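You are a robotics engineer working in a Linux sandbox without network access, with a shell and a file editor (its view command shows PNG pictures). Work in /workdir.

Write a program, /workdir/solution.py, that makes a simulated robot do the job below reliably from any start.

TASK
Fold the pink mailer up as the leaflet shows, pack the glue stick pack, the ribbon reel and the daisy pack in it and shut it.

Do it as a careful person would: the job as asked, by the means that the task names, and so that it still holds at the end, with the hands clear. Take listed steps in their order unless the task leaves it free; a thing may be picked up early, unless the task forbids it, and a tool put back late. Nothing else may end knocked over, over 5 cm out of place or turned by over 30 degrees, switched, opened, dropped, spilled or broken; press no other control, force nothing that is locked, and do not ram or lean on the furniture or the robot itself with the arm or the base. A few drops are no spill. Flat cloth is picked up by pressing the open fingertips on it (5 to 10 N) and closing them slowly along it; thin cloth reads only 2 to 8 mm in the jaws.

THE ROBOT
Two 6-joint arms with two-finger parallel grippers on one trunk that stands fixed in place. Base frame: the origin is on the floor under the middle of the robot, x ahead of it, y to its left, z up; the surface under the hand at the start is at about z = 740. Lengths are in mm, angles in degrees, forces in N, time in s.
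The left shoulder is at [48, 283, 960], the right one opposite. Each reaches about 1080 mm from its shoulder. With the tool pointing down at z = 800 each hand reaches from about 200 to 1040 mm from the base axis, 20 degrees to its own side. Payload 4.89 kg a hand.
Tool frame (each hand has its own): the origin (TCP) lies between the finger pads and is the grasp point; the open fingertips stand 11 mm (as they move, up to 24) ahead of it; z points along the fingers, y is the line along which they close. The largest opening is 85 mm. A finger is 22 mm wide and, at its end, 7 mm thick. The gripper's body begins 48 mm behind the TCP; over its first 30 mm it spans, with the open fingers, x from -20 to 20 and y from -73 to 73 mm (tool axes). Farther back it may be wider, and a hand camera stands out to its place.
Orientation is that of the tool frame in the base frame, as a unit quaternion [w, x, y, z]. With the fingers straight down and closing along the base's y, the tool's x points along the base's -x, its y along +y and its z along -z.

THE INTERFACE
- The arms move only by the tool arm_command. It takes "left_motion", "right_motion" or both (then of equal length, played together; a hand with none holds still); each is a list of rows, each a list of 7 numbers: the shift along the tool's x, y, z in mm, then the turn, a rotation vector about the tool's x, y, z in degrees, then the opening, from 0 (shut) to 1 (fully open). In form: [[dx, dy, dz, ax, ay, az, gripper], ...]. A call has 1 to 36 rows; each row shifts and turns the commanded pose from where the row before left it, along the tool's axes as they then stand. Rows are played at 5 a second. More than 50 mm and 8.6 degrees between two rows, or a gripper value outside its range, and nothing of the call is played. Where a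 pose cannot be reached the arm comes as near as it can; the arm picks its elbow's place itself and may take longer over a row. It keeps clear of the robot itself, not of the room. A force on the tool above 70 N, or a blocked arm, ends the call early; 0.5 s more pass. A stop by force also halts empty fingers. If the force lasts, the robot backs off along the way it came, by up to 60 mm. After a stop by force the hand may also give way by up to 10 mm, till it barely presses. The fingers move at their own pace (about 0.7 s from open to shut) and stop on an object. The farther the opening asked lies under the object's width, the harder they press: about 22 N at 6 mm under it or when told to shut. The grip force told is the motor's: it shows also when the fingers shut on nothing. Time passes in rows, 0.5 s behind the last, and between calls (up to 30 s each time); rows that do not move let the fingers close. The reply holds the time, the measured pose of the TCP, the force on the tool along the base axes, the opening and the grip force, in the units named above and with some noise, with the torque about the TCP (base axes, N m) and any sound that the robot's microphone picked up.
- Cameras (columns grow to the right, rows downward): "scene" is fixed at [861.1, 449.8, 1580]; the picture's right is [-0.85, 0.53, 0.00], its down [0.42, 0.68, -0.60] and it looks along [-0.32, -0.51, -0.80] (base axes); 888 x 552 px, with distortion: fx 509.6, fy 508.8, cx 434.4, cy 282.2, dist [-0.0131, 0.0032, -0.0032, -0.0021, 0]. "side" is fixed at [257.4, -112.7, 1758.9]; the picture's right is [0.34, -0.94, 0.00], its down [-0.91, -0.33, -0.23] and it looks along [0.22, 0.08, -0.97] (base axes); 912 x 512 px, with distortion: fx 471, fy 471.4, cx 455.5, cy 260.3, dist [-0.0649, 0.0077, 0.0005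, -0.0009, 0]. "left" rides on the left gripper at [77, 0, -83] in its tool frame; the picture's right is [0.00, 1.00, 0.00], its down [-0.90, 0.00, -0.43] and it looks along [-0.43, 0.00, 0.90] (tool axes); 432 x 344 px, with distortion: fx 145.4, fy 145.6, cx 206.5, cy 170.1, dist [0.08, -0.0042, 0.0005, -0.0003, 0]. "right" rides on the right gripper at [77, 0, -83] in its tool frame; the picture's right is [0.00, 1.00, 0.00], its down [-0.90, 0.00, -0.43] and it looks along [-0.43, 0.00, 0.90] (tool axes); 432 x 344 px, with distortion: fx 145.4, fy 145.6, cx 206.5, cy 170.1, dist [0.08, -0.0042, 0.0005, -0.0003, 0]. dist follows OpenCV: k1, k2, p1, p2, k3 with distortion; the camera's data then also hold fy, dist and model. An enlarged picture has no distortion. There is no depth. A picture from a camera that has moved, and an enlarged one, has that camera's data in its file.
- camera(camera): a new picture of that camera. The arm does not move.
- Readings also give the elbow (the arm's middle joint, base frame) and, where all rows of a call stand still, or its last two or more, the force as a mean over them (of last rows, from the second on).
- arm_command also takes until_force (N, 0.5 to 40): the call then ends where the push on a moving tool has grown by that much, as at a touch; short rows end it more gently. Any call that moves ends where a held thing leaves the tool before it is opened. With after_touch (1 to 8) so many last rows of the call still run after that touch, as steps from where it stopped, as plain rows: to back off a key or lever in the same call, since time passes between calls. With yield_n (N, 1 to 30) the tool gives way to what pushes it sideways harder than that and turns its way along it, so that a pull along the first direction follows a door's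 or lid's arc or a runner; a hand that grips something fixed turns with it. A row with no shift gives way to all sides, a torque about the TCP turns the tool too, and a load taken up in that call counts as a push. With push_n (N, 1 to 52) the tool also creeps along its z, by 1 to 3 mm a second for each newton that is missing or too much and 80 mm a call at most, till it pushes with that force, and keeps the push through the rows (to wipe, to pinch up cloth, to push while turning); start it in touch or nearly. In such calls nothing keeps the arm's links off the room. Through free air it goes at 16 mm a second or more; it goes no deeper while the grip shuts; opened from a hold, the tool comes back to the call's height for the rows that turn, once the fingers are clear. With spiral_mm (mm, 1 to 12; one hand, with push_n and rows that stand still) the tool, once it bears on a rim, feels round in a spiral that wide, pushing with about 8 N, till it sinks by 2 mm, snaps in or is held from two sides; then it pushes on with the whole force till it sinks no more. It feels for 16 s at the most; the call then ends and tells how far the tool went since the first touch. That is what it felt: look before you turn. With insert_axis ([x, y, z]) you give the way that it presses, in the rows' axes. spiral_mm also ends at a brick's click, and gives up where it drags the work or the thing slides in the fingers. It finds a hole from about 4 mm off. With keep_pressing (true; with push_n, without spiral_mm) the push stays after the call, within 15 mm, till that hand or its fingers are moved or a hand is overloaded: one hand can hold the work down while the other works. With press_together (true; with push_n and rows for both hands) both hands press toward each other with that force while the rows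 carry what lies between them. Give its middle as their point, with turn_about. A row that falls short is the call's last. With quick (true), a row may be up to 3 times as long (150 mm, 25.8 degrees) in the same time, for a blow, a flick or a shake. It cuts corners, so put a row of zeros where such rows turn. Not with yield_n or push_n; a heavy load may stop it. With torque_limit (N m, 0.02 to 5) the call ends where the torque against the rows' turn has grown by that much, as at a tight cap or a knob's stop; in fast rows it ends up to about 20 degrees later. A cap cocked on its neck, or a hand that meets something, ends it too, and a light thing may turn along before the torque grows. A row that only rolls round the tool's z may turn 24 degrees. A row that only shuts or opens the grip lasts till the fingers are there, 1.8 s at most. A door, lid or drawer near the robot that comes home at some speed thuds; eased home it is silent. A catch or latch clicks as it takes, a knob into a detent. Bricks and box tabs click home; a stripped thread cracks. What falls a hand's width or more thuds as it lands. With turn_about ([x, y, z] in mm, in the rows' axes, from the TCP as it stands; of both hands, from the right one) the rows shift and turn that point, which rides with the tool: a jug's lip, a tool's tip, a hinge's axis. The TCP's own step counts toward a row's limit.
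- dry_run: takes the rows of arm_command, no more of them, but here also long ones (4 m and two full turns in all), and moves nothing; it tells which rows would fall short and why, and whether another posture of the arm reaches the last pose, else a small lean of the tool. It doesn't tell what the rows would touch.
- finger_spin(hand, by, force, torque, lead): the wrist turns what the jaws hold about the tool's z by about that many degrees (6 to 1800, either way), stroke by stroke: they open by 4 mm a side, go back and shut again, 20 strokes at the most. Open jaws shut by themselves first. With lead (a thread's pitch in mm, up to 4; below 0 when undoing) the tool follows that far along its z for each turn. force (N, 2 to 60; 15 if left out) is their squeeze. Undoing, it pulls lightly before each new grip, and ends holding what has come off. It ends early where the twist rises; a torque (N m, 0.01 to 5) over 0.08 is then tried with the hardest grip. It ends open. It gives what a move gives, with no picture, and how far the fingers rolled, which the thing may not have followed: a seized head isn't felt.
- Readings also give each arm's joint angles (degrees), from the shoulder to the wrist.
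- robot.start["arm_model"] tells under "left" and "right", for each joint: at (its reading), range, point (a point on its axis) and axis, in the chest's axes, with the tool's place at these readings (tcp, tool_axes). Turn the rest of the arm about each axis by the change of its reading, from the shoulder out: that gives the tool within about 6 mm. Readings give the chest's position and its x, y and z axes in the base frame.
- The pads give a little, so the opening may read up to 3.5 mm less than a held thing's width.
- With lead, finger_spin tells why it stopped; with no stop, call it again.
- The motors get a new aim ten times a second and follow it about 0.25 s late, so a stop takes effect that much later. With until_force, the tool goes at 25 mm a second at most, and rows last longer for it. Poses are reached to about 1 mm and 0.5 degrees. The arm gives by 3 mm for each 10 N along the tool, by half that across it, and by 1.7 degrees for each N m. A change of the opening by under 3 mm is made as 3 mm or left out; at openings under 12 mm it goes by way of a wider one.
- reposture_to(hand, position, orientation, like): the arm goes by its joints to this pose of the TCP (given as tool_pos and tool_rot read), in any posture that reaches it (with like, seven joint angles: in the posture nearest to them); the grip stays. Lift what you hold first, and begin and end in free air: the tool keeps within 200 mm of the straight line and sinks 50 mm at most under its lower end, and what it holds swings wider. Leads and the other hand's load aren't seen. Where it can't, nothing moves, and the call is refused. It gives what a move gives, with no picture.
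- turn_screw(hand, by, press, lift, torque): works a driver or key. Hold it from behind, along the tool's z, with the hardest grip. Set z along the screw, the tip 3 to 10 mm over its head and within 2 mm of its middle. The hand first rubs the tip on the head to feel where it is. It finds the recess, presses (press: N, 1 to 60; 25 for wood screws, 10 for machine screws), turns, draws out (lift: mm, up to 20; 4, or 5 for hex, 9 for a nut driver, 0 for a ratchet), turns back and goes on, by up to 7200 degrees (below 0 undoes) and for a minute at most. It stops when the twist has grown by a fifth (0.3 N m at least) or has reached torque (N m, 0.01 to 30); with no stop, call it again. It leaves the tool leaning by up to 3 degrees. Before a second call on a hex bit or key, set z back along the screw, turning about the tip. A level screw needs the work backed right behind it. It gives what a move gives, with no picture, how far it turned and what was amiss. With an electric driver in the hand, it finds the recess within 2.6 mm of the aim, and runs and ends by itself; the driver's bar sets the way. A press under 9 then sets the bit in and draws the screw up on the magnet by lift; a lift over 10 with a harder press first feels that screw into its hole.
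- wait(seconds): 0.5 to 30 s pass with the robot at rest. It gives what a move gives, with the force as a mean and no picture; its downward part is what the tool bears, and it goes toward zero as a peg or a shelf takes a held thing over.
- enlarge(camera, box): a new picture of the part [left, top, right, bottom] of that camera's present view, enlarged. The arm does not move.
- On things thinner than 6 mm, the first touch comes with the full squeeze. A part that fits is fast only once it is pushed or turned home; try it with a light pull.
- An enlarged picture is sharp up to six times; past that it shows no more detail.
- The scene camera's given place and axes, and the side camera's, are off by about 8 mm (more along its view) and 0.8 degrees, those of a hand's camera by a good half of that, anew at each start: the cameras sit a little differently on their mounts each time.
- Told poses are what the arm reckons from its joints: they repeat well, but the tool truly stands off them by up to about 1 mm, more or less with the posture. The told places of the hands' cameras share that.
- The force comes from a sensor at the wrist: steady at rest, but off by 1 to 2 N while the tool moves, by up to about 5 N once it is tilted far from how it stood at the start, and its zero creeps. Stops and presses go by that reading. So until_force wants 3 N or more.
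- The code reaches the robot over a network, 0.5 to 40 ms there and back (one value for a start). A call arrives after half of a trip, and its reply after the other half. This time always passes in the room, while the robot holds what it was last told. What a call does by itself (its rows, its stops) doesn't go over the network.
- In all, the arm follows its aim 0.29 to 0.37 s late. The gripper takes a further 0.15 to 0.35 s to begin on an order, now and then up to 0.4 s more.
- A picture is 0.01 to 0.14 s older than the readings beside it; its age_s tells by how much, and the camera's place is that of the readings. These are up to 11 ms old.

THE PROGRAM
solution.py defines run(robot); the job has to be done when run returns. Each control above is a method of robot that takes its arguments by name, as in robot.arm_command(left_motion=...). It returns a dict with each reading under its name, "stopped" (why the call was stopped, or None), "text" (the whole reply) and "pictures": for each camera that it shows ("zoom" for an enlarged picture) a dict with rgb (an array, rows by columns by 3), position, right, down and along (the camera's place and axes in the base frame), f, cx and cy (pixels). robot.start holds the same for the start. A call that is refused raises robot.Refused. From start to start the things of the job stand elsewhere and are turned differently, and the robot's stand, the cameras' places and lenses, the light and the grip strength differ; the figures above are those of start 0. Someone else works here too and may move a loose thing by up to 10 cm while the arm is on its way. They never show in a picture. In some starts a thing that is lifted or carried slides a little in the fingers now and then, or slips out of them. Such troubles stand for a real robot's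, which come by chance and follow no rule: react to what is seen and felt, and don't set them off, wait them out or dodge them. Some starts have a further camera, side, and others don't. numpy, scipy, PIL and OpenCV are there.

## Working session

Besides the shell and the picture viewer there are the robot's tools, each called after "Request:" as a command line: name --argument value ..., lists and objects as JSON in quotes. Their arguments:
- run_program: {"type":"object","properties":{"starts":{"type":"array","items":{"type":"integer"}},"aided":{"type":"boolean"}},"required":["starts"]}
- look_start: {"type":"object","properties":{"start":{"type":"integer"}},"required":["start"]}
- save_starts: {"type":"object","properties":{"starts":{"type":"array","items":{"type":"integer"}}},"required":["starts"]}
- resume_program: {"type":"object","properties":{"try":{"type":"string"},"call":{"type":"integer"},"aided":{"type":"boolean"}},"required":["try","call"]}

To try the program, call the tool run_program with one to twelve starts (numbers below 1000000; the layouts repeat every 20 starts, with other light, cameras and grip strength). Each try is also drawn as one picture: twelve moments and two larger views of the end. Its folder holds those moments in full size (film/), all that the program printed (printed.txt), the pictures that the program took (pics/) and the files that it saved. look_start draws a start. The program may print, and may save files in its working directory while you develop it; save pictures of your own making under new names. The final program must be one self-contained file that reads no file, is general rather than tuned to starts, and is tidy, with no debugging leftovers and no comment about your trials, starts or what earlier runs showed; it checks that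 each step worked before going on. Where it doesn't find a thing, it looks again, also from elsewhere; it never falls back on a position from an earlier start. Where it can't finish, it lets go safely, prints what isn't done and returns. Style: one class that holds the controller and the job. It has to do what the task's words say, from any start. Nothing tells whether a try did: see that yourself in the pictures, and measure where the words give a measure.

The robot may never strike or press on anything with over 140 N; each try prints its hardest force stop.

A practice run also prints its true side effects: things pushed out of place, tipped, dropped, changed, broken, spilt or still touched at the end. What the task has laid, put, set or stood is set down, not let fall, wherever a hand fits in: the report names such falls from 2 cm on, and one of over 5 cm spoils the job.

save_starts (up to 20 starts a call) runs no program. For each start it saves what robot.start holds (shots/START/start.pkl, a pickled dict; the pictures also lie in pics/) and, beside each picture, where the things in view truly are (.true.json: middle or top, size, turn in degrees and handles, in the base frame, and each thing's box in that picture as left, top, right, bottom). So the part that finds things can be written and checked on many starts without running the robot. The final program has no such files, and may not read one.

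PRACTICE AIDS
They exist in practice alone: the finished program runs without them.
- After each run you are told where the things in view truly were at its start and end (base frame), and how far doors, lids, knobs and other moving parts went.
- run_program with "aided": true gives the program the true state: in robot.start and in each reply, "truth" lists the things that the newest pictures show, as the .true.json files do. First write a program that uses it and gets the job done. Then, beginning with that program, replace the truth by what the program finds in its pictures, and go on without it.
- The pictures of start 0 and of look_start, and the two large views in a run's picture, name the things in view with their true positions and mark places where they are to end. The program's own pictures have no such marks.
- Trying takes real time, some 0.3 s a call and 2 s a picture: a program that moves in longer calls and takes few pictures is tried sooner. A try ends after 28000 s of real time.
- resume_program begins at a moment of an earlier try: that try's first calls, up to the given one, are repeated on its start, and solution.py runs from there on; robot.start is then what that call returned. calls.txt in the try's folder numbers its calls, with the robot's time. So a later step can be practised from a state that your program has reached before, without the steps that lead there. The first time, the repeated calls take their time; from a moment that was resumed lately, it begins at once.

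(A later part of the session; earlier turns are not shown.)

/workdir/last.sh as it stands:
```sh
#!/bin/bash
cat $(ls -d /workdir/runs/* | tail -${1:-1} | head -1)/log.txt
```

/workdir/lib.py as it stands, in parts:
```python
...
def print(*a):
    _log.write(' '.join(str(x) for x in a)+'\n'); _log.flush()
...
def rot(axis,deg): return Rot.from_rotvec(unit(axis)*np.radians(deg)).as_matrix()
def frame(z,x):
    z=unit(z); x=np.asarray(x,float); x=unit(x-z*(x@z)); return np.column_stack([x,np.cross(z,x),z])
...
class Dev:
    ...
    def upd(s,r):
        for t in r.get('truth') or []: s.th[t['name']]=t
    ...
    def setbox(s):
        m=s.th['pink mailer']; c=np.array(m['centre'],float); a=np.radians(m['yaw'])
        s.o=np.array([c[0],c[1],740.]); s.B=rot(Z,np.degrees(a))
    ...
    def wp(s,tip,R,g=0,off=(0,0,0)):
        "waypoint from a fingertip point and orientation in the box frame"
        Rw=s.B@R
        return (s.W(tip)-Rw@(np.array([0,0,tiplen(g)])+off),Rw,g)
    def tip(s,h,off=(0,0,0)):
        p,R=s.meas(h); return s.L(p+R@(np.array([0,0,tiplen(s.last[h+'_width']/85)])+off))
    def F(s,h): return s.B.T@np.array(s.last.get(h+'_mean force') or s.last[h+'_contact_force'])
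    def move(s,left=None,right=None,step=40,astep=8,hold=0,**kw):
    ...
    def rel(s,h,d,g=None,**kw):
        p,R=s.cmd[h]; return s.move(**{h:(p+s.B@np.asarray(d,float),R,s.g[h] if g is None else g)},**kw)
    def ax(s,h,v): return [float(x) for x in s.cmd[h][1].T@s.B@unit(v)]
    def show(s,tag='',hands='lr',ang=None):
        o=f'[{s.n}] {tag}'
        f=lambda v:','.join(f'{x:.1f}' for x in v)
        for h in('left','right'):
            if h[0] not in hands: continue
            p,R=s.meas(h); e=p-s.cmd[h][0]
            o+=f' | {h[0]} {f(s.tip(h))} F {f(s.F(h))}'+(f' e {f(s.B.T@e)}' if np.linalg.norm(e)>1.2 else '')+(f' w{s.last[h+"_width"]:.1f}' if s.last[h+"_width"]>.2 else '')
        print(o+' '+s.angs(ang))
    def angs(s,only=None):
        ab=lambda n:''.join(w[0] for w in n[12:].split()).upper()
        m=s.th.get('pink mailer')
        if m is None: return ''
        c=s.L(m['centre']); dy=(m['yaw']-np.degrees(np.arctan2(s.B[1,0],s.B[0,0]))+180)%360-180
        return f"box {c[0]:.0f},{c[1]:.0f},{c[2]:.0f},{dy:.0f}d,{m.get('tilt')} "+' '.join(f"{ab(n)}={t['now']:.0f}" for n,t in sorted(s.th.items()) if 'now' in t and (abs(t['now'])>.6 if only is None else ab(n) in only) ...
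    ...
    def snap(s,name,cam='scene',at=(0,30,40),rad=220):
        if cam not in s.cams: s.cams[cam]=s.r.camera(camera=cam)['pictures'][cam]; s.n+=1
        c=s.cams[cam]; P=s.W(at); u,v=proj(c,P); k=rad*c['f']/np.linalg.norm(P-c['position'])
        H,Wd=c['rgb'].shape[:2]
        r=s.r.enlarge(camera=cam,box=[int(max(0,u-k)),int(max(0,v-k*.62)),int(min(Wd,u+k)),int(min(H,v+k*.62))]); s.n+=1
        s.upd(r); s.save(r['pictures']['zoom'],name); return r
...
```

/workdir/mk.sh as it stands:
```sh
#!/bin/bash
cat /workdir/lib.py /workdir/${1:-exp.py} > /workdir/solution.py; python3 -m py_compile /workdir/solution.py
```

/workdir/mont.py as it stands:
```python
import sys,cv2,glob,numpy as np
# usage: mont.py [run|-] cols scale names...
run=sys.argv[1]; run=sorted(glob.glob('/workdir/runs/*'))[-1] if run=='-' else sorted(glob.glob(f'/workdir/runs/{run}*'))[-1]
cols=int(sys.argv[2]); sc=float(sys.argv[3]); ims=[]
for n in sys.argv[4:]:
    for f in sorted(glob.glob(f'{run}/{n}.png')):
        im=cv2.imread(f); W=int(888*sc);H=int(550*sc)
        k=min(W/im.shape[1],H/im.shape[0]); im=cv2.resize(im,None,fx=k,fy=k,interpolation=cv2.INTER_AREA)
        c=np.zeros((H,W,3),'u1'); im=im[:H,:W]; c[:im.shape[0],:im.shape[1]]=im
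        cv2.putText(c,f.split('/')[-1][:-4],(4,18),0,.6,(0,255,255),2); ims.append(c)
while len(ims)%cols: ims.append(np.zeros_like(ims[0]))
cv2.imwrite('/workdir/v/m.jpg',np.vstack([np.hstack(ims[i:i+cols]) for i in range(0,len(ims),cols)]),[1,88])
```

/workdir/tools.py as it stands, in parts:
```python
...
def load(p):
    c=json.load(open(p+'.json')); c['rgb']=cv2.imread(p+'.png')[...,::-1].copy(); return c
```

```bash
cd /workdir; ./last.sh
```

```text
[3] press | l -239.9,-0.5,100.2 F -0.1,0.2,0.1 | r 50.0,0.3,8.3 F 1.3,-5.1,25.3 w85.5 box 0,0,1,0d,0 
table [-234.09    0.23   -0.41] [ 0.47 -1.13  2.3 ]
edge [-229.43    1.23   -0.45] [-4.82  1.03  1.67] box -0,1,1,0d,0 
5 [-228.68    0.69   10.43] [-5.23  0.98 -0.13] rad 5.2 tan 0.6 box -0,1,1,0d,0 LIW=2 LOW=3 LWT=2
10 [-227.58    0.8    20.73] [-3.98  1.94  0.26] rad 4.0 tan 0.4 box -0,1,1,0d,0 LIW=4 LOW=5 LWT=5
17 [-222.8     0.47   36.55] [-4.25 -0.18 -0.38] rad 3.9 tan 1.6 box -0,1,1,0d,0 LIW=9 LOW=8 LWT=9
25 [-215.13    0.5    53.44] [-3.6  -0.61  0.31] rad 3.4 tan 1.2 box -0,1,1,0d,0 LIW=12 LOW=12 LWT=13
35 [-198.32    0.82   70.67] [-0.5  -0.3  -0.09] rad 0.4 tan 0.4 box -0,1,1,0d,0 LOW=1
[13] released | l -234.7,0.3,81.6 F -0.4,-0.4,-0.0 | r 50.2,0.8,8.3 F 0.5,-4.6,33.7 w85.5 box -0,1,1,0d,0 LOW=1
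table [ -40.17 -126.59   -0.4 ] [-1.09 -1.1   2.02]
edge [ -40.41 -118.29   -0.31] [-0.51 -7.19  3.9 ] box -0,1,1,0d,0 LOW=1
7 [ -40.68 -114.57    6.43] [-1.09 -3.91 -0.67] rad 3.8 tan 1.1 box -0,2,1,-1d,0 FW=1 LOW=1
15 [-39.88 -99.63  12.14] [-1.3  -0.96  0.39] rad 1.0 tan -0.1 box -0,2,1,-1d,0 FW=1 LOW=1
25 [-40.39 -85.44  18.26] [-1.63 -1.35  0.59] rad 1.5 tan 0.0 box -0,2,1,-1d,0 FW=1 LOW=1
35 [-40.23 -72.83  23.85] [-2.21 -1.52  0.06] rad 1.3 tan 0.8 box -0,2,1,-1d,0 FW=1 LOW=1
[23] released | l -40.7,-106.8,41.7 F -2.0,-1.2,-0.2 | r 50.5,1.1,8.4 F -0.2,-2.8,34.3 w86.0 box -0,2,1,-1d,0 FW=1 LOW=1
122.86726069450378
```

```bash
cd /workdir; cat > exp.py <<'E'
def run(robot):
    d=Dev(robot); d.setbox(); h='left'
    RR=frame(rot(Y,35)@-Z,X)   # right hand leans to +X
    d.move(right=d.wp([60,0,100],RR,1),left=d.wp([-240,0,100],frame(-Z,-X)))
    d.move(right=d.wp([60,0,12],RR,1),hold=2)
    d.rel('right',[0,0,0],hold=5,push_n=25,keep_pressing=True,insert_axis=d.ax('right',-Z)); d.show('press')
    R=lambda t:rot(Y,-t)@frame(-Z,-X); off=np.array([-11.,0,0])
    d.move(left=d.wp([-234,0,2],R(-1),0,off),hold=2)
    d.rel(h,[0,0,0],hold=6,push_n=3,insert_axis=d.ax(h,-Z)); print('table',d.tip(h,off),d.F(h))
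    d.rel(h,X*4,hold=6,step=1,push_n=6,insert_axis=d.ax(h,X)); print('edge',d.tip(h,off),d.F(h),d.angs())
    x0=d.tip(h,off)[0]+228.5
    for x,z,t in [(-227.5,12,0),(-225,24,0),(-221,34,5),(-212,38,20),(-195,38,35),(-160,35,45),(-115,35,50)]:
        d.move(left=d.wp([x+x0,0,z],R(t),0,off),step=6,astep=4,hold=2); print(d.tip(h,off),d.F(h),d.angs())
    d.snap('a')
    for a in (70,90,110,125):
        x=-98.3-45*np.cos(np.radians(a))-1.5*np.sin(np.radians(a));z=1.5+45*np.sin(np.radians(a))
        d.move(left=d.wp([x,0,z],R(50),0,off),step=6,astep=4,hold=3); print(a,d.tip(h,off),d.F(h),d.angs())
        if a==110: d.snap('b')
        d.move(left=d.wp([-150,0,15],R(50),0,off),step=10,astep=4,hold=3); print('  rel',d.F(h),d.angs())
    d.snap('c')
    d.move(left=d.wp([-260,0,15],R(50),0,off),step=20,astep=4,hold=3); print('  rel',d.F(h),d.angs())
    d.last=robot.wait(seconds=10); d.upd(d.last); print(d.angs())
    d.rel('right',[0,0,0],hold=5,push_n=10,insert_axis=d.ax('right',-Z)); d.show('press')
    d.rel('right',[30,0,0],step=5,hold=2); d.show('drag')
    print(time.time()-d.t0)
E
./mk.sh
```

```text
(no output)
```

Request:
run_program --starts '[14]' --aided true

```text
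start 14: the program ran to its end; ended at 68 s after 28 calls; force stops 0; side effects: kit box is still touched; kit glue is still touched; picture: runs/011_start14/film.png
truly, at the start (base frame, mm): pink mailer middle [551.0, -69.0, 741.0], turned -92.0 degrees; glue stick pack middle [592.0, 287.0, 748.0], turned 16.0 degrees; pink mailer inside top [555.0, -69.0, 743.0], turned -92.0 degrees; ribbon reel middle [499.0, -401.0, 749.0], turned 79.0 degrees; daisy pack middle [617.0, -387.0, 749.0], turned 105.0 degrees; pink mailer left back ear middle [643.0, 48.0, 741.0], turned to 0.0 degrees (shut 90.0, open 0.0); pink mailer left outer wall middle [557.0, 61.0, 741.0], turned to -0.0 degrees (shut 90.0, open 0.0); pink mailer left wall top middle [558.0, 96.0, 741.0], turned to 0.0 degrees (shut 90.0, open 0.0); pink mailer left lid wing middle [731.0, 34.0, 741.0], turned to 0.0 degrees (shut 90.0, open 0.0); pink mailer left inner wall middle [560.0, 130.0, 741.0], turned to 0.0 degrees (shut 90.0, open 0.0); pink mailer back wall middle [640.0, -72.0, 741.0], turned to -0.0 degrees (shut 90.0, open 0.0); pink mailer right inner wall middle [543.0, -268.0, 741.0], turned to 0.0 degrees (shut 90.0, open 0.0); pink mailer lid middle [726.0, -76.0, 741.0], turned to -0.0 degrees (shut 90.0, open 0.0); pink mailer right wall top middle [545.0, -234.0, 741.0], turned to 0.0 degrees (shut 90.0, open 0.0); pink mailer left front ear middle [470.0, 55.0, 741.0], turned to -0.0 degrees (shut 90.0, open 0.0); pink mailer right outer wall middle [546.0, -199.0, 741.0], turned to -0.0 degrees (shut 90.0, open 0.0)
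truly, at the end (base frame, mm): pink mailer middle [553.0, -89.0, 741.0], turned -92.0 degrees; glue stick pack middle [610.0, 360.0, 748.0], turned -36.0 degrees; pink mailer inside top [557.0, -89.0, 743.0], turned -92.0 degrees; ribbon reel middle [499.0, -401.0, 749.0], turned 79.0 degrees; daisy pack middle [617.0, -387.0, 749.0], turned 105.0 degrees; pink mailer right outer wall middle [547.0, -219.0, 741.0], turned to 0.0 degrees (shut 90.0, open 0.0); pink mailer right wall top middle [546.0, -254.0, 742.0], turned to -0.0 degrees (shut 90.0, open 0.0); pink mailer right front ear middle [461.0, -205.0, 742.0], turned to 0.0 degrees (shut 90.0, open 0.0); pink mailer right back ear middle [634.0, -212.0, 742.0], turned to 0.0 degrees (shut 90.0, open 0.0); pink mailer front wall middle [465.0, -86.0, 742.0], turned to 0.2 degrees (shut 90.0, open 0.0); pink mailer back wall middle [641.0, -93.0, 741.0], turned to 0.0 degrees (shut 90.0, open 0.0); pink mailer right inner wall middle [545.0, -288.0, 742.0], turned to -0.0 degrees (shut 90.0, open 0.0); pink mailer left inner wall middle [558.0, 54.0, 831.0], turned to 8.6 degrees (shut 90.0, open 0.0); pink mailer left wall top middle [558.0, 43.0, 799.0], turned to 3.3 degrees (shut 90.0, open 0.0); pink mailer right lid wing middle [723.0, -206.0, 742.0], turned to 0.0 degrees (shut 90.0, open 0.0); pink mailer left outer wall middle [557.0, 25.0, 769.0], turned to 59.4 degrees (shut 90.0, open 0.0)
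truly, parts that move: pink mailer left back ear turns from 90 (shut) to 0 (open) degrees: 0 at the start, 0 to 0 on the way, 0 at the end; pink mailer left outer wall turns from 90 (shut) to 0 (open) degrees: -0 at the start, -0.1 to 125 on the way, 59.4 at the end; pink mailer left wall top turns from 90 (shut) to 0 (open) degrees: 0 at the start, 0 to 16.2 on the way, 3.3 at the end; pink mailer left lid wing turns from 90 (shut) to 0 (open) degrees: 0 at the start, 0 to 0 on the way, 0 at the end; pink mailer left inner wall turns from 90 (shut) to 0 (open) degrees: 0 at the start, 0 to 24.2 on the way, 8.6 at the end; pink mailer back wall turns from 90 (shut) to 0 (open) degrees: -0 at the start, -0 to -0 on the way, 0 at the end; pink mailer right inner wall turns from 90 (shut) to 0 (open) degrees: 0 at the start, 0 to 0 on the way, -0 at the end; pink mailer lid turns from 90 (shut) to 0 (open) degrees: -0 at the start, -0 to -0 on the way, -0 at the end
```

```bash
cd /workdir; ./last.sh; python3 mont.py - 3 .6 a b c
```

```text
[3] press | l -239.8,-0.3,100.5 F 0.0,-0.1,0.1 | r 60.1,0.1,8.5 F 1.2,-4.0,19.9 w85.5 box -0,1,1,0d,0 
table [-233.69    0.08   -0.21] [ 0.38 -0.59  2.23]
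edge [-229.1    -0.63   -0.37] [-5.73 -1.41  3.32] box -0,1,1,0d,0 
[-228.32    0.26   10.91] [-7.86  0.14  0.25] box -0,1,1,0d,0 LIW=2 LOW=2 LWT=3
[-225.62    0.16   23.31] [-7.25  0.19  0.59] box -0,1,1,0d,0 LIW=8 LOW=2 LWT=8
[-221.55    0.09   33.07] [-6.21  0.26  0.89] box -0,1,1,0d,0 LIW=13 LOW=2 LWT=13
[-214.      0.27   39.41] [-10.59  -1.34   5.48] box -0,1,1,0d,0 LIW=24 LWT=16
[-194.19    0.35   37.47] [-1.46  0.39 -0.98] box -0,1,1,0d,0 LIW=19 LOW=13 LWT=12
[-159.69    0.01   34.59] [-2.39  0.81 -1.35] box 3,1,1,-1d,0 LIW=14 LOW=27 LWT=9
[-114.4     0.24   34.9 ] [-3.25  1.71 -1.37] box 3,1,1,-1d,0 LIW=9 LOW=63 LWT=3
70 [-113.6    -0.29   43.05] [-1.88  0.82 -3.09] box 3,1,1,-1d,0 LIW=9 LOW=68 LWT=3
  rel [ 2.66 -0.02  5.17] box 3,2,1,-1d,0 LIW=9 LOW=32 LWT=3
90 [-99.1    0.09  46.16] [-2.55  0.8  -1.91] box 2,2,1,-1d,0 LIW=9 LOW=88 LWT=3
  rel [3.02 0.71 4.95] box 2,2,1,-1d,0 LIW=9 LOW=42 LWT=3
110 [-82.5    0.2   43.55] [-2.2   1.26 -1.69] box 2,2,1,-1d,0 LIW=9 LOW=109 LWT=3
  rel [ 2.92 -0.04  5.39] box 2,2,1,-1d,0 LIW=9 LOW=54 LWT=3
125 [-71.46  -0.44  38.46] [-2.69  1.39 -1.02] box 2,2,1,-1d,0 LIW=9 LOW=125 LWT=3
  rel [3.34 1.1  5.53] box 2,2,1,-1d,0 LIW=9 LOW=63 LWT=3
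  rel [ 5.94  0.26 10.51] box 2,2,1,-1d,0 LIW=9 LOW=63 LWT=3
box 2,2,1,-1d,0 LIW=9 LOW=63 LWT=3
[26] press | l -262.7,0.7,8.4 F 5.6,-0.1,11.0 e 4.2,0.7,1.5 | r 61.6,0.7,8.5 F 3.5,-1.2,12.7 w86.0 box 2,2,1,-1d,0 LIW=9 LOW=63 LWT=3
[27] drag | l -262.8,0.8,8.4 F 5.6,-0.2,11.0 e 4.1,0.8,1.5 | r 89.5,-0.0,8.9 F -3.8,-0.5,11.7 e -1.9,-0.7,0.5 w85.5 box 20,3,1,0d,0 LIW=9 LOW=59 LWT=3
178.6234474182129
```

View /workdir/v/m.jpg

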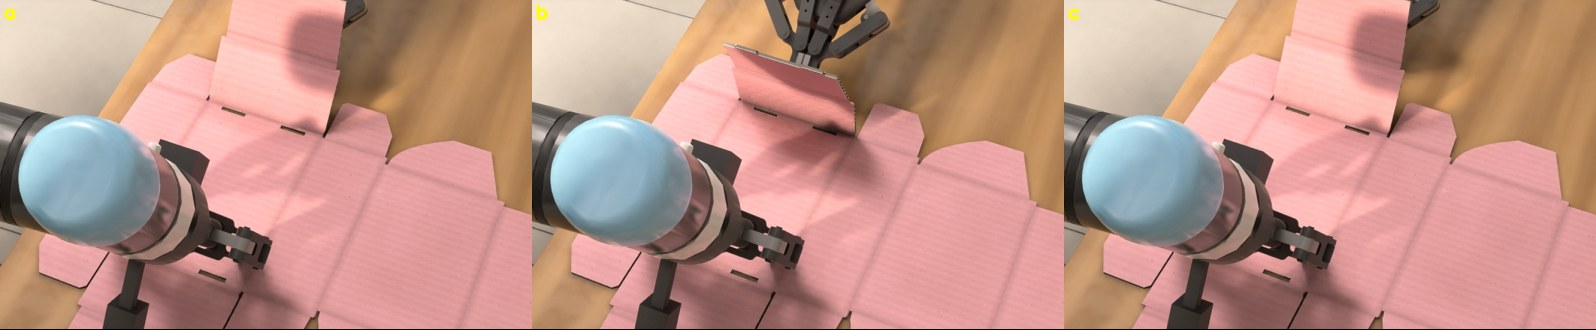

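```bash
cd /workdir; cat > exp.py <<'E'
def run(robot):
    d=Dev(robot); d.setbox(); h='left'
    RR=frame(rot(Y,20)@-Z,X)   # right hand leans to +X
    R=lambda t:rot(Y,-t)@frame(-Z,X); off=np.array([11.,0,0])
    d.move(right=d.wp([190,0,100],RR,1),left=d.wp([-240,0,100],frame(-Z,-Y)))
    d.move(right=d.wp([190,0,12],RR,1),left=d.wp([-234,0,30],R(0),0,off),hold=2)
    d.rel('right',[0,0,0],hold=8,push_n=25,keep_pressing=True,insert_axis=d.ax('right',-Z)); d.show('press')
    d.move(left=d.wp([-234,0,2],R(-1),0,off),hold=2)
    d.rel(h,[0,0,0],hold=6,push_n=3,insert_axis=d.ax(h,-Z)); print('table',d.tip(h,off),d.F(h))
    d.rel(h,X*4,hold=6,step=1,push_n=6,insert_axis=d.ax(h,X)); print('edge',d.tip(h,off),d.F(h),d.angs())
    x0=d.tip(h,off)[0]+228.5
    for x,z,t in [(-227.5,12,0),(-225.5,24,0),(-222,36,5),(-217,36,20),(-210,33,30),(-195,33,35),(-160,35,45),(-115,35,50)]:
        d.move(left=d.wp([x+x0,0,z],R(t),0,off),step=6,astep=4,hold=2); print(d.tip(h,off),d.F(h),d.angs())
    def arc(a,r=45):
        s,c=np.sin(np.radians(a)),np.cos(np.radians(a))
        return d.wp([-98.3-r*c-1.5*s,0,1.5+r*s-1.5*c],R(np.clip(135-a,0,50)),0,off)
    def back(a): return [arc(b) for b in range(a,69,-15)]+[arc(70,45),arc(20,50)]
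    for a,w in ((140,0),(140,0),(140,10),(160,0),(172,0),(180,0)):
        d.move(left=[arc(b) for b in range(70,a,15)]+[arc(a)],step=15,hold=3); print(a,d.tip(h,off),d.F(h),d.angs())
        if w: robot.wait(seconds=w)
        d.move(left=back(a),step=15,hold=3); print('  rel',d.F(h),d.angs())
    d.snap('c')
    d.rel(h,[-30,0,150])
    d.move(left=d.wp([-50,0,170],R(0),0,-off))
    d.move(left=d.wp([-70,0,45],R(-30),0,-off),hold=2); print(d.F(h),d.angs())
    for a in (60,30,10):
        s,c=np.sin(np.radians(a)),np.cos(np.radians(a))
        d.move(left=d.wp([-98.3-45*c+1.5*s,0,1.5+45*s+1.5*c],R(-10),0,-off),step=10,hold=3); print(a,d.F(h),d.angs())
        d.move(left=d.wp([-60,0,45],R(-20),0,-off),step=10,hold=3); print('  rel',d.F(h),d.angs())
    d.move(left=d.wp([-50,0,170],R(0),0,-off))
    d.rel('right',[0,0,0],hold=5,push_n=10,insert_axis=d.ax('right',-Z)); d.show('press')
    for v in ([-30,0,0],[-30,0,0],[0,-30,0],[0,-30,0]):
        d.rel('right',v,step=8,hold=2); d.show('drag','r')
    print(time.time()-d.t0)
E
./mk.sh
```

```text
(no output)
```

Request:
run_program --starts '[14]' --aided true

```text
start 14: the program ran to its end; ended at 124 s after 43 calls; force stops 0; side effects: kit box right inner is still touched; picture: runs/012_start14/film.png
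truly, at the start (base frame, mm): pink mailer middle [551.0, -69.0, 741.0], turned -92.0 degrees; glue stick pack middle [592.0, 287.0, 748.0], turned 16.0 degrees; pink mailer inside top [555.0, -69.0, 743.0], turned -92.0 degrees; ribbon reel middle [499.0, -401.0, 749.0], turned 79.0 degrees; daisy pack middle [617.0, -387.0, 749.0], turned 105.0 degrees; pink mailer left back ear middle [643.0, 48.0, 741.0], turned to 0.0 degrees (shut 90.0, open 0.0); pink mailer left outer wall middle [557.0, 61.0, 741.0], turned to -0.0 degrees (shut 90.0, open 0.0); pink mailer left wall top middle [558.0, 96.0, 741.0], turned to 0.0 degrees (shut 90.0, open 0.0); pink mailer left lid wing middle [731.0, 34.0, 741.0], turned to 0.0 degrees (shut 90.0, open 0.0); pink mailer left inner wall middle [560.0, 130.0, 741.0], turned to 0.0 degrees (shut 90.0, open 0.0); pink mailer back wall middle [640.0, -72.0, 741.0], turned to -0.0 degrees (shut 90.0, open 0.0); pink mailer right inner wall middle [543.0, -268.0, 741.0], turned to 0.0 degrees (shut 90.0, open 0.0); pink mailer lid middle [726.0, -76.0, 741.0], turned to -0.0 degrees (shut 90.0, open 0.0); pink mailer right wall top middle [545.0, -234.0, 741.0], turned to 0.0 degrees (shut 90.0, open 0.0); pink mailer left front ear middle [470.0, 55.0, 741.0], turned to -0.0 degrees (shut 90.0, open 0.0); pink mailer right outer wall middle [546.0, -199.0, 741.0], turned to -0.0 degrees (shut 90.0, open 0.0)
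truly, at the end (base frame, mm): pink mailer middle [523.0, -33.0, 742.0], turned -97.0 degrees; glue stick pack middle [592.0, 287.0, 748.0], turned 16.0 degrees; pink mailer inside top [527.0, -34.0, 743.0], turned -97.0 degrees; ribbon reel middle [499.0, -401.0, 749.0], turned 79.0 degrees; daisy pack middle [617.0, -387.0, 749.0], turned 105.0 degrees; pink mailer right wall top middle [504.0, -197.0, 742.0], turned to -0.4 degrees (shut 90.0, open 0.0); pink mailer right inner wall middle [500.0, -231.0, 741.0], turned to 0.4 degrees (shut 90.0, open 0.0); pink mailer right outer wall middle [508.0, -162.0, 742.0], turned to 0.0 degrees (shut 90.0, open 0.0); pink mailer right front ear middle [423.0, -142.0, 742.0], turned to 1.1 degrees (shut 90.0, open 0.0); pink mailer right back ear middle [595.0, -163.0, 742.0], turned to 1.2 degrees (shut 90.0, open 0.0); pink mailer front wall middle [436.0, -23.0, 742.0], turned to 0.1 degrees (shut 90.0, open 0.0); pink mailer right lid wing middle [684.0, -163.0, 742.0], turned to 1.3 degrees (shut 90.0, open 0.0); pink mailer back wall middle [610.0, -44.0, 741.0], turned to -0.0 degrees (shut 90.0, open 0.0); pink mailer left outer wall middle [537.0, 91.0, 758.0], turned to 31.1 degrees (shut 90.0, open 0.0); pink mailer left wall top middle [541.0, 121.0, 776.0], turned to 3.5 degrees (shut 90.0, open 0.0); pink mailer left inner wall middle [544.0, 145.0, 800.0], turned to 11.7 degrees (shut 90.0, open 0.0)
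truly, parts that move: pink mailer left back ear turns from 90 (shut) to 0 (open) degrees: 0 at the start, 0 to 0 on the way, 0 at the end; pink mailer left outer wall turns from 90 (shut) to 0 (open) degrees: -0 at the start, -0.1 to 141.9 on the way, 31.1 at the end; pink mailer left wall top turns from 90 (shut) to 0 (open) degrees: 0 at the start, 0 to 16.4 on the way, 3.5 at the end; pink mailer left lid wing turns from 90 (shut) to 0 (open) degrees: 0 at the start, 0 to 0 on the way, 0 at the end; pink mailer left inner wall turns from 90 (shut) to 0 (open) degrees: 0 at the start, 0 to 20.7 on the way, 11.7 at the end; pink mailer back wall turns from 90 (shut) to 0 (open) degrees: -0 at the start, -0 to -0 on the way, -0 at the end; pink mailer right inner wall turns from 90 (shut) to 0 (open) degrees: 0 at the start, 0 to 3.2 on the way, 0.4 at the end; pink mailer lid turns from 90 (shut) to 0 (open) degrees: -0 at the start, -0 to -0 on the way, -0 at the end
```

```bash
cd /workdir; ./last.sh
```

```text
[3] press | l -244.7,0.1,30.6 F 0.0,-0.1,-0.4 | r 189.7,0.4,5.7 F -0.4,-3.8,19.8 w85.5 box 0,0,2,0d,0 
table [-234.09    0.03   -0.26] [ 0.37 -0.98  2.07]
edge [-229.14   -0.53   -0.34] [-6.1  -1.55  3.18] box 0,0,2,0d,0 
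[-228.6     0.55   10.43] [-5.5  -0.42  0.23] box -0,1,2,0d,0 LIW=2 LOW=3 LWT=2
[-226.53    0.46   22.91] [-6.34 -0.31  0.62] box -0,1,2,0d,0 LIW=6 LOW=4 LWT=7
[-222.8     0.3    34.95] [-4.12  0.02  0.02] box -0,1,2,0d,0 LIW=9 LOW=6 LWT=10
[-218.3     0.45   36.42] [-8.13 -0.36  2.93] box -0,1,2,0d,0 LIW=18 LWT=16
[-215.81    1.29   36.14] [-19.88  -1.84  10.48] box 2,1,2,-1d,0 LIW=21 LWT=14
[-193.72    0.14   32.2 ] [-1.22  0.96 -0.66] box 3,2,8,-1d,3 LIW=19 LOW=7 LWT=8 RIW=1 ROW=1 RWT=1
[-160.15    0.1    34.84] [-4.82  1.22 -0.64] box 3,2,7,-1d,3 LIW=19 LOW=18 LWT=10 RBE=1 RFE=1 RIW=1 RLW=1 ROW=2
[-114.12   -0.16   34.  ] [-1.55  1.18 -1.41] box 5,1,27,0d,11 LIW=14 LOW=16 LWT=5 RBE=2 RFE=1 RIW=3 RLW=1 ROW=4 RWT=4
140 [-69.93   0.25  32.77] [-22.23   0.33   4.09] box 27,3,23,0d,13 LIW=10 LOW=85 LWT=2 RBE=12 RFE=12 RLW=1 ROW=13
  rel [-0.19  1.07 -1.25] box 24,3,2,0d,0 LIW=12 LOW=42 LWT=4 RBE=1 RFE=1 RIW=1 RLW=1
140 [-63.92   0.17  31.51] [-2.17  0.1   1.88] box 24,3,2,0d,0 LIW=12 LOW=111 LWT=4 RBE=1 RFE=1 RIW=1 RLW=1 RWT=-1
  rel [-0.11  1.36 -1.34] box 24,3,2,0d,0 LIW=12 LOW=55 LWT=4 RBE=1 RFE=1 RIW=1 RLW=1 RWT=-1
140 [-63.81  -0.13  32.01] [-2.47  0.96  0.37] box 24,3,2,0d,0 LIW=12 LOW=111 LWT=4 RBE=1 RFE=1 RIW=1 RLW=1 RWT=-1
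  rel [-0.19  0.85 -1.3 ] box 24,3,2,0d,0 LIW=12 LOW=64 LWT=4 RBE=1 RFE=1 RIW=1 RLW=1 RWT=-1
160 [-55.79   0.42  19.52] [-1.36  0.44  2.84] box 24,3,1,0d,0 LIW=12 LOW=138 LWT=4 RBE=1 RFE=1 RIW=1 RLW=1 RWT=-1
  rel [-0.35  0.74 -1.29] box 24,3,2,0d,0 LIW=12 LOW=72 LWT=4 RBE=1 RFE=1 RIW=1 RLW=1 RWT=-1
172 [-55.45   0.16  17.24] [-10.2   -4.15  18.75] box 24,3,1,0d,0 LIW=12 LOW=141 LWT=4 RBE=1 RFE=1 RIW=1 RLW=1 RWT=-1
  rel [-0.15  1.19 -1.03] box 24,3,2,0d,0 LIW=12 LOW=78 LWT=4 RBE=1 RFE=1 RIW=1 RLW=1 RWT=-1
180 [-55.69   0.42  16.82] [-15.48  -7.08  32.09] box 24,3,1,0d,0 LIW=12 LOW=142 LWT=4 RBE=1 RFE=1 RIW=1 RLW=1 RWT=-1
  rel [-0.78  0.71 -1.16] box 24,3,2,0d,0 LIW=12 LOW=81 LWT=4 RBE=1 RFE=1 RIW=1 RLW=1 RWT=-1
[-0.91 -0.35 -0.12] box 24,3,2,0d,0 LIW=12 LOW=81 LWT=4 RBE=1 RFE=1 RIW=1 RLW=1 RWT=-1
60 [ 1.2  -0.39 -0.17] box 24,3,2,0d,0 LIW=12 LOW=41 LWT=4 RBE=1 RFE=1 RIW=1 RLW=1 RWT=-1
  rel [-0.75 -0.71 -0.4 ] box 24,3,2,0d,0 LIW=12 LOW=62 LWT=4 RBE=1 RFE=1 RIW=1 RLW=1 RWT=-1
30 [ 0.74 -0.53 -0.04] box 24,3,2,0d,0 LIW=12 LOW=20 LWT=4 RBE=1 RFE=1 RIW=1 RLW=1 RWT=-1
  rel [-0.68 -0.39  0.  ] box 24,3,2,0d,0 LIW=12 LOW=42 LWT=4 RBE=1 RFE=1 RIW=1 RLW=1 RWT=-1
10 [ 0.52 -0.55  0.25] box 24,3,2,0d,0 LIW=12 LOW=5 LWT=4 RBE=1 RFE=1 RIW=1 RLW=1 RWT=-1
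  rel [-0.8  -0.57 -0.07] box 24,3,2,0d,0 LIW=12 LOW=26 LWT=4 RBE=1 RFE=1 RIW=1 RLW=1 RWT=-1
[38] press | l -38.6,0.5,169.9 F -0.6,-0.0,-0.7 | r 191.7,1.1,4.9 F 3.6,0.9,12.4 w87.5 box 24,3,2,0d,0 LIW=12 LOW=26 LWT=4 RBE=1 RFE=1 RIW=1 RLW=1 RWT=-1
[39] drag | r 161.3,0.1,5.1 F 5.0,0.2,9.6 w88.0 box -4,4,1,-1d,0 LIW=12 LOW=29 LWT=4 RBE=1 RFE=1 RLW=1
[40] drag | r 131.1,0.4,5.0 F 4.8,0.4,9.1 w88.0 box -32,6,1,-2d,0 LIW=12 LOW=30 LWT=4 RBE=1 RFE=1 RLW=1
[41] drag | r 130.3,-27.2,5.8 F 1.2,4.6,12.8 e -1.3,1.5,1.2 w86.8 box -34,-9,2,-3d,0 LIW=12 LOW=31 LWT=4 RBE=1 RFE=1 RLW=1
   * {'stopped in row 6 (right hand)': 'the held thing left the tool; the commanded pose is now the measured one'}
   stopped: stopped in row 6 (right hand): the held thing left the tool; the commanded pose is now the measured one
[42] drag | r 130.0,-57.7,4.9 F 1.1,4.6,11.9 w85.2 box -35,-29,2,-5d,0 LIW=12 LOW=31 LWT=4 RBE=1 RFE=1 RLW=1
327.690612077713
```

Request:
save_starts --starts '[31,51,71,91,111]'

```text
shots/31: start.pkl, pics/000_scene.true.json, pics/000_right.true.json, pics/000_left.true.json, pics/000_side.true.json
shots/51: start.pkl, pics/000_scene.true.json, pics/000_right.true.json, pics/000_left.true.json, pics/000_side.true.json
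shots/71: start.pkl, pics/000_scene.true.json, pics/000_right.true.json, pics/000_left.true.json, pics/000_side.true.json
shots/91: start.pkl, pics/000_scene.true.json, pics/000_right.true.json, pics/000_left.true.json, pics/000_side.true.json
shots/111: start.pkl, pics/000_scene.true.json, pics/000_right.true.json, pics/000_left.true.json, pics/000_side.true.json
```

```bash
cd /workdir; python3 - <<'E'
import pickle,json
for i in (11,31,51,71,91,111):
    s=pickle.load(open(f'shots/{i}/start.pkl','rb'))
    th={t['name']:t for t in json.load(open(f'shots/{i}/pics/000_scene.true.json'))['things']}
    print(i,s['left_tool_pos'],list(s['pictures']),s['pictures']['scene']['position'],s['pictures']['scene']['f'],s['pictures']['left']['f'],s['pictures']['left']['rgb'].shape,th['pink mailer']['centre'],th['pink mailer']['yaw'])
E
```

```text
11 [672.5, 186.9, 1013.7] ['scene', 'right', 'left', 'side'] [  77.9  501.3 1349.7] 684.1 145.4 (344, 432, 3) [476.0, -42.0, 741.0] -75.0
31 [550.9, 101.8, 972.8] ['scene', 'right', 'left', 'side'] [ 331.   611.2 1379.5] 742.0 145.4 (344, 432, 3) [476.0, -42.0, 741.0] -75.0
51 [598.7, 100.6, 1017.9] ['scene', 'right', 'left', 'side'] [ 240.8  847.6 1636.3] 742.0 145.4 (344, 432, 3) [476.0, -42.0, 741.0] -75.0
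71 [551.2, 99.5, 1054.3] ['scene', 'right', 'left', 'side'] [  83.4  524.9 1321.2] 633.4 145.4 (344, 432, 3) [476.0, -42.0, 741.0] -75.0
91 [626.0, 148.1, 1066.1] ['scene', 'right', 'left', 'side'] [ 200.4  920.9 1506.7] 742.0 145.4 (344, 432, 3) [476.0, -42.0, 741.0] -75.0
111 [550.5, 104.9, 984.8] ['scene', 'right', 'left', 'side'] [ 319.1  594.2 1406.9] 742.0 145.4 (344, 432, 3) [476.0, -42.0, 741.0] -75.0
```

```bash
cd /workdir; cat > exp.py <<'E'
def hold(d,h,p,R,g,n):
    d.move(**{h:d.wp([p[0],p[1],60],R,g)})
    d.move(**{h:d.wp([p[0],p[1],p[2]],R,g)},hold=1)
    d.rel(h,[0,0,0],hold=6,push_n=n,keep_pressing=True,insert_axis=d.ax(h,-Z)); d.show('press')
def front(d,deep,push):
    h='left'; R=rot(X,-1)@frame(-Z,-Y); off=np.array([-11.,0,0])
    d.move(left=d.wp([-25,-126,80],R,0,off),right=d.wp([40,20,100],frame(rot(Y,35)@-Z,X),.5))
    hold(d,'right',(35,20,12),frame(rot(Y,35)@-Z,X),.5,40)
    d.move(left=d.wp([-25,-125,2],R,0,off),hold=1)
    d.rel(h,[0,0,0],hold=5,push_n=3,insert_axis=d.ax(h,-Z)); print('table',d.tip(h,off),d.F(h))
    d.rel(h,Y*4,hold=6,step=1,push_n=push,insert_axis=d.ax(h,Y)); print('edge',d.tip(h,off),d.F(h),d.angs())
    y0=d.tip(h,off)[1]+119.4
    if deep:
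        d.rel(h,[0,0,0],hold=6,push_n=deep,insert_axis=d.ax(h,-Z)); print('deep',d.tip(h,off),d.F(h))
    z0=d.tip(h,off)[2]
    def arc(a,dl):
        s,c=np.sin(np.radians(a)),np.cos(np.radians(a))
        return d.wp([-25,y0-56.5-(62.9-dl)*c-1.5*s,z0+1.5+(62.9-dl)*s-1.5*c],R,0,off)
    dl=push/5
    for a0,a1 in ((0,8),(8,20),(20,40),(40,60)):
        d.move(left=[arc(a,dl) for a in np.linspace(a0,a1,5)[1:]],hold=2); print(a1,d.tip(h,off),d.F(h),d.angs())
    d.rel(h,[0,-35,5],hold=2); print('rel',d.angs())
    if d.th['pink mailer front wall']['now']<12: return
    d.move(left=d.wp([-25,-125,8],R,0,off))
    def arc2(a,r=42):
        s,c=np.sin(np.radians(a)),np.cos(np.radians(a))
        if a<=90: return d.wp([-25,-56.5-62.9*c-1.5*s,max(8,min(r+1.5,62.9*s-18))],R,0,off)
        return d.wp([-25,-56.5-r*c-1.5*s,1.5+r*s-1.5*c],R,0,off)
    for aa in ((20,30,40),(50,60,70),(80,90,110),(125,140)):
        d.move(left=[arc2(a) for a in aa],step=8,hold=2); print(aa[-1],d.tip(h,off),d.F(h),d.angs())
    for w in (0,5,10,20,30):
        d.move(left=[arc2(a) for a in (90,110,125,141)],step=20,hold=2); print('at',d.F(h),d.angs())
        if w: d.r.wait(seconds=w)
        d.move(left=[arc2(a) for a in (125,110,90,60)],step=20,hold=2); print('wait',w,d.last['t'],d.angs())
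def back(d):
    h='left'; R=lambda t:rot(X,-t)@frame(-Z,-Y); off=np.array([11.,0,0])
    RR=frame(rot(Y,50)@-Z,-X)
    d.move(left=d.wp([-30,293,80],R(-1),0,off),right=d.wp([100,0,100],frame(-Z,-Y),1))
    hold(d,'right',(95,0,14),RR,1,25)
    d.move(left=d.wp([-30,292,2],R(-1),0,off),hold=1)
    d.rel(h,[0,0,0],hold=5,push_n=3,insert_axis=d.ax(h,-Z)); print('table',d.tip(h,off),d.F(h))
    d.rel(h,-Y*4,hold=6,step=1,push_n=5,insert_axis=d.ax(h,-Y)); print('edge',d.tip(h,off),d.F(h),d.angs())
    y0=d.tip(h,off)[1]-286
    for n in (10,25):
        d.rel(h,[0,0,0],hold=6,push_n=n,insert_axis=d.ax(h,-Z)); print('deep',d.tip(h,off),d.F(h))
    for y,z,t in [(285.2,12,0),(284,24,0),(282,36,10),(279,45,25),(270,48,30),(255,60,30),(230,110,35),(190,150,45),(140,140,50),(95,110,45),(56,90,35),(30,70,20),(10,45,0)]:
        d.move(left=d.wp([-30,y+y0,z],R(t),0,off),step=8,astep=4,hold=2); print(d.tip(h,off),d.F(h),d.angs())
        if y in(190,56): d.snap('b%d'%y,at=(0,100,80),rad=300)
    d.snap('b10',at=(0,100,80),rad=300)
    d.r.wait(seconds=20)
    d.move(left=[d.wp([-30,70,90],R(30),0,off),d.wp([-30,130,120],R(30),0,off)],hold=2); print(d.angs())
    d.snap('c',at=(0,100,80),rad=300)
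def run(robot):
    d=Dev(robot); d.setbox(); k=robot.start['left_tool_pos'][1]
    if abs(k-186.9)<.3: front(d,20,10)
    if abs(k-101.8)<.3: back(d)
    if abs(k-100.6)<.3: front(d,0,13)
    print(d.last['t'],time.time()-d.t0)
E
./mk.sh
```

```text
(no output)
```

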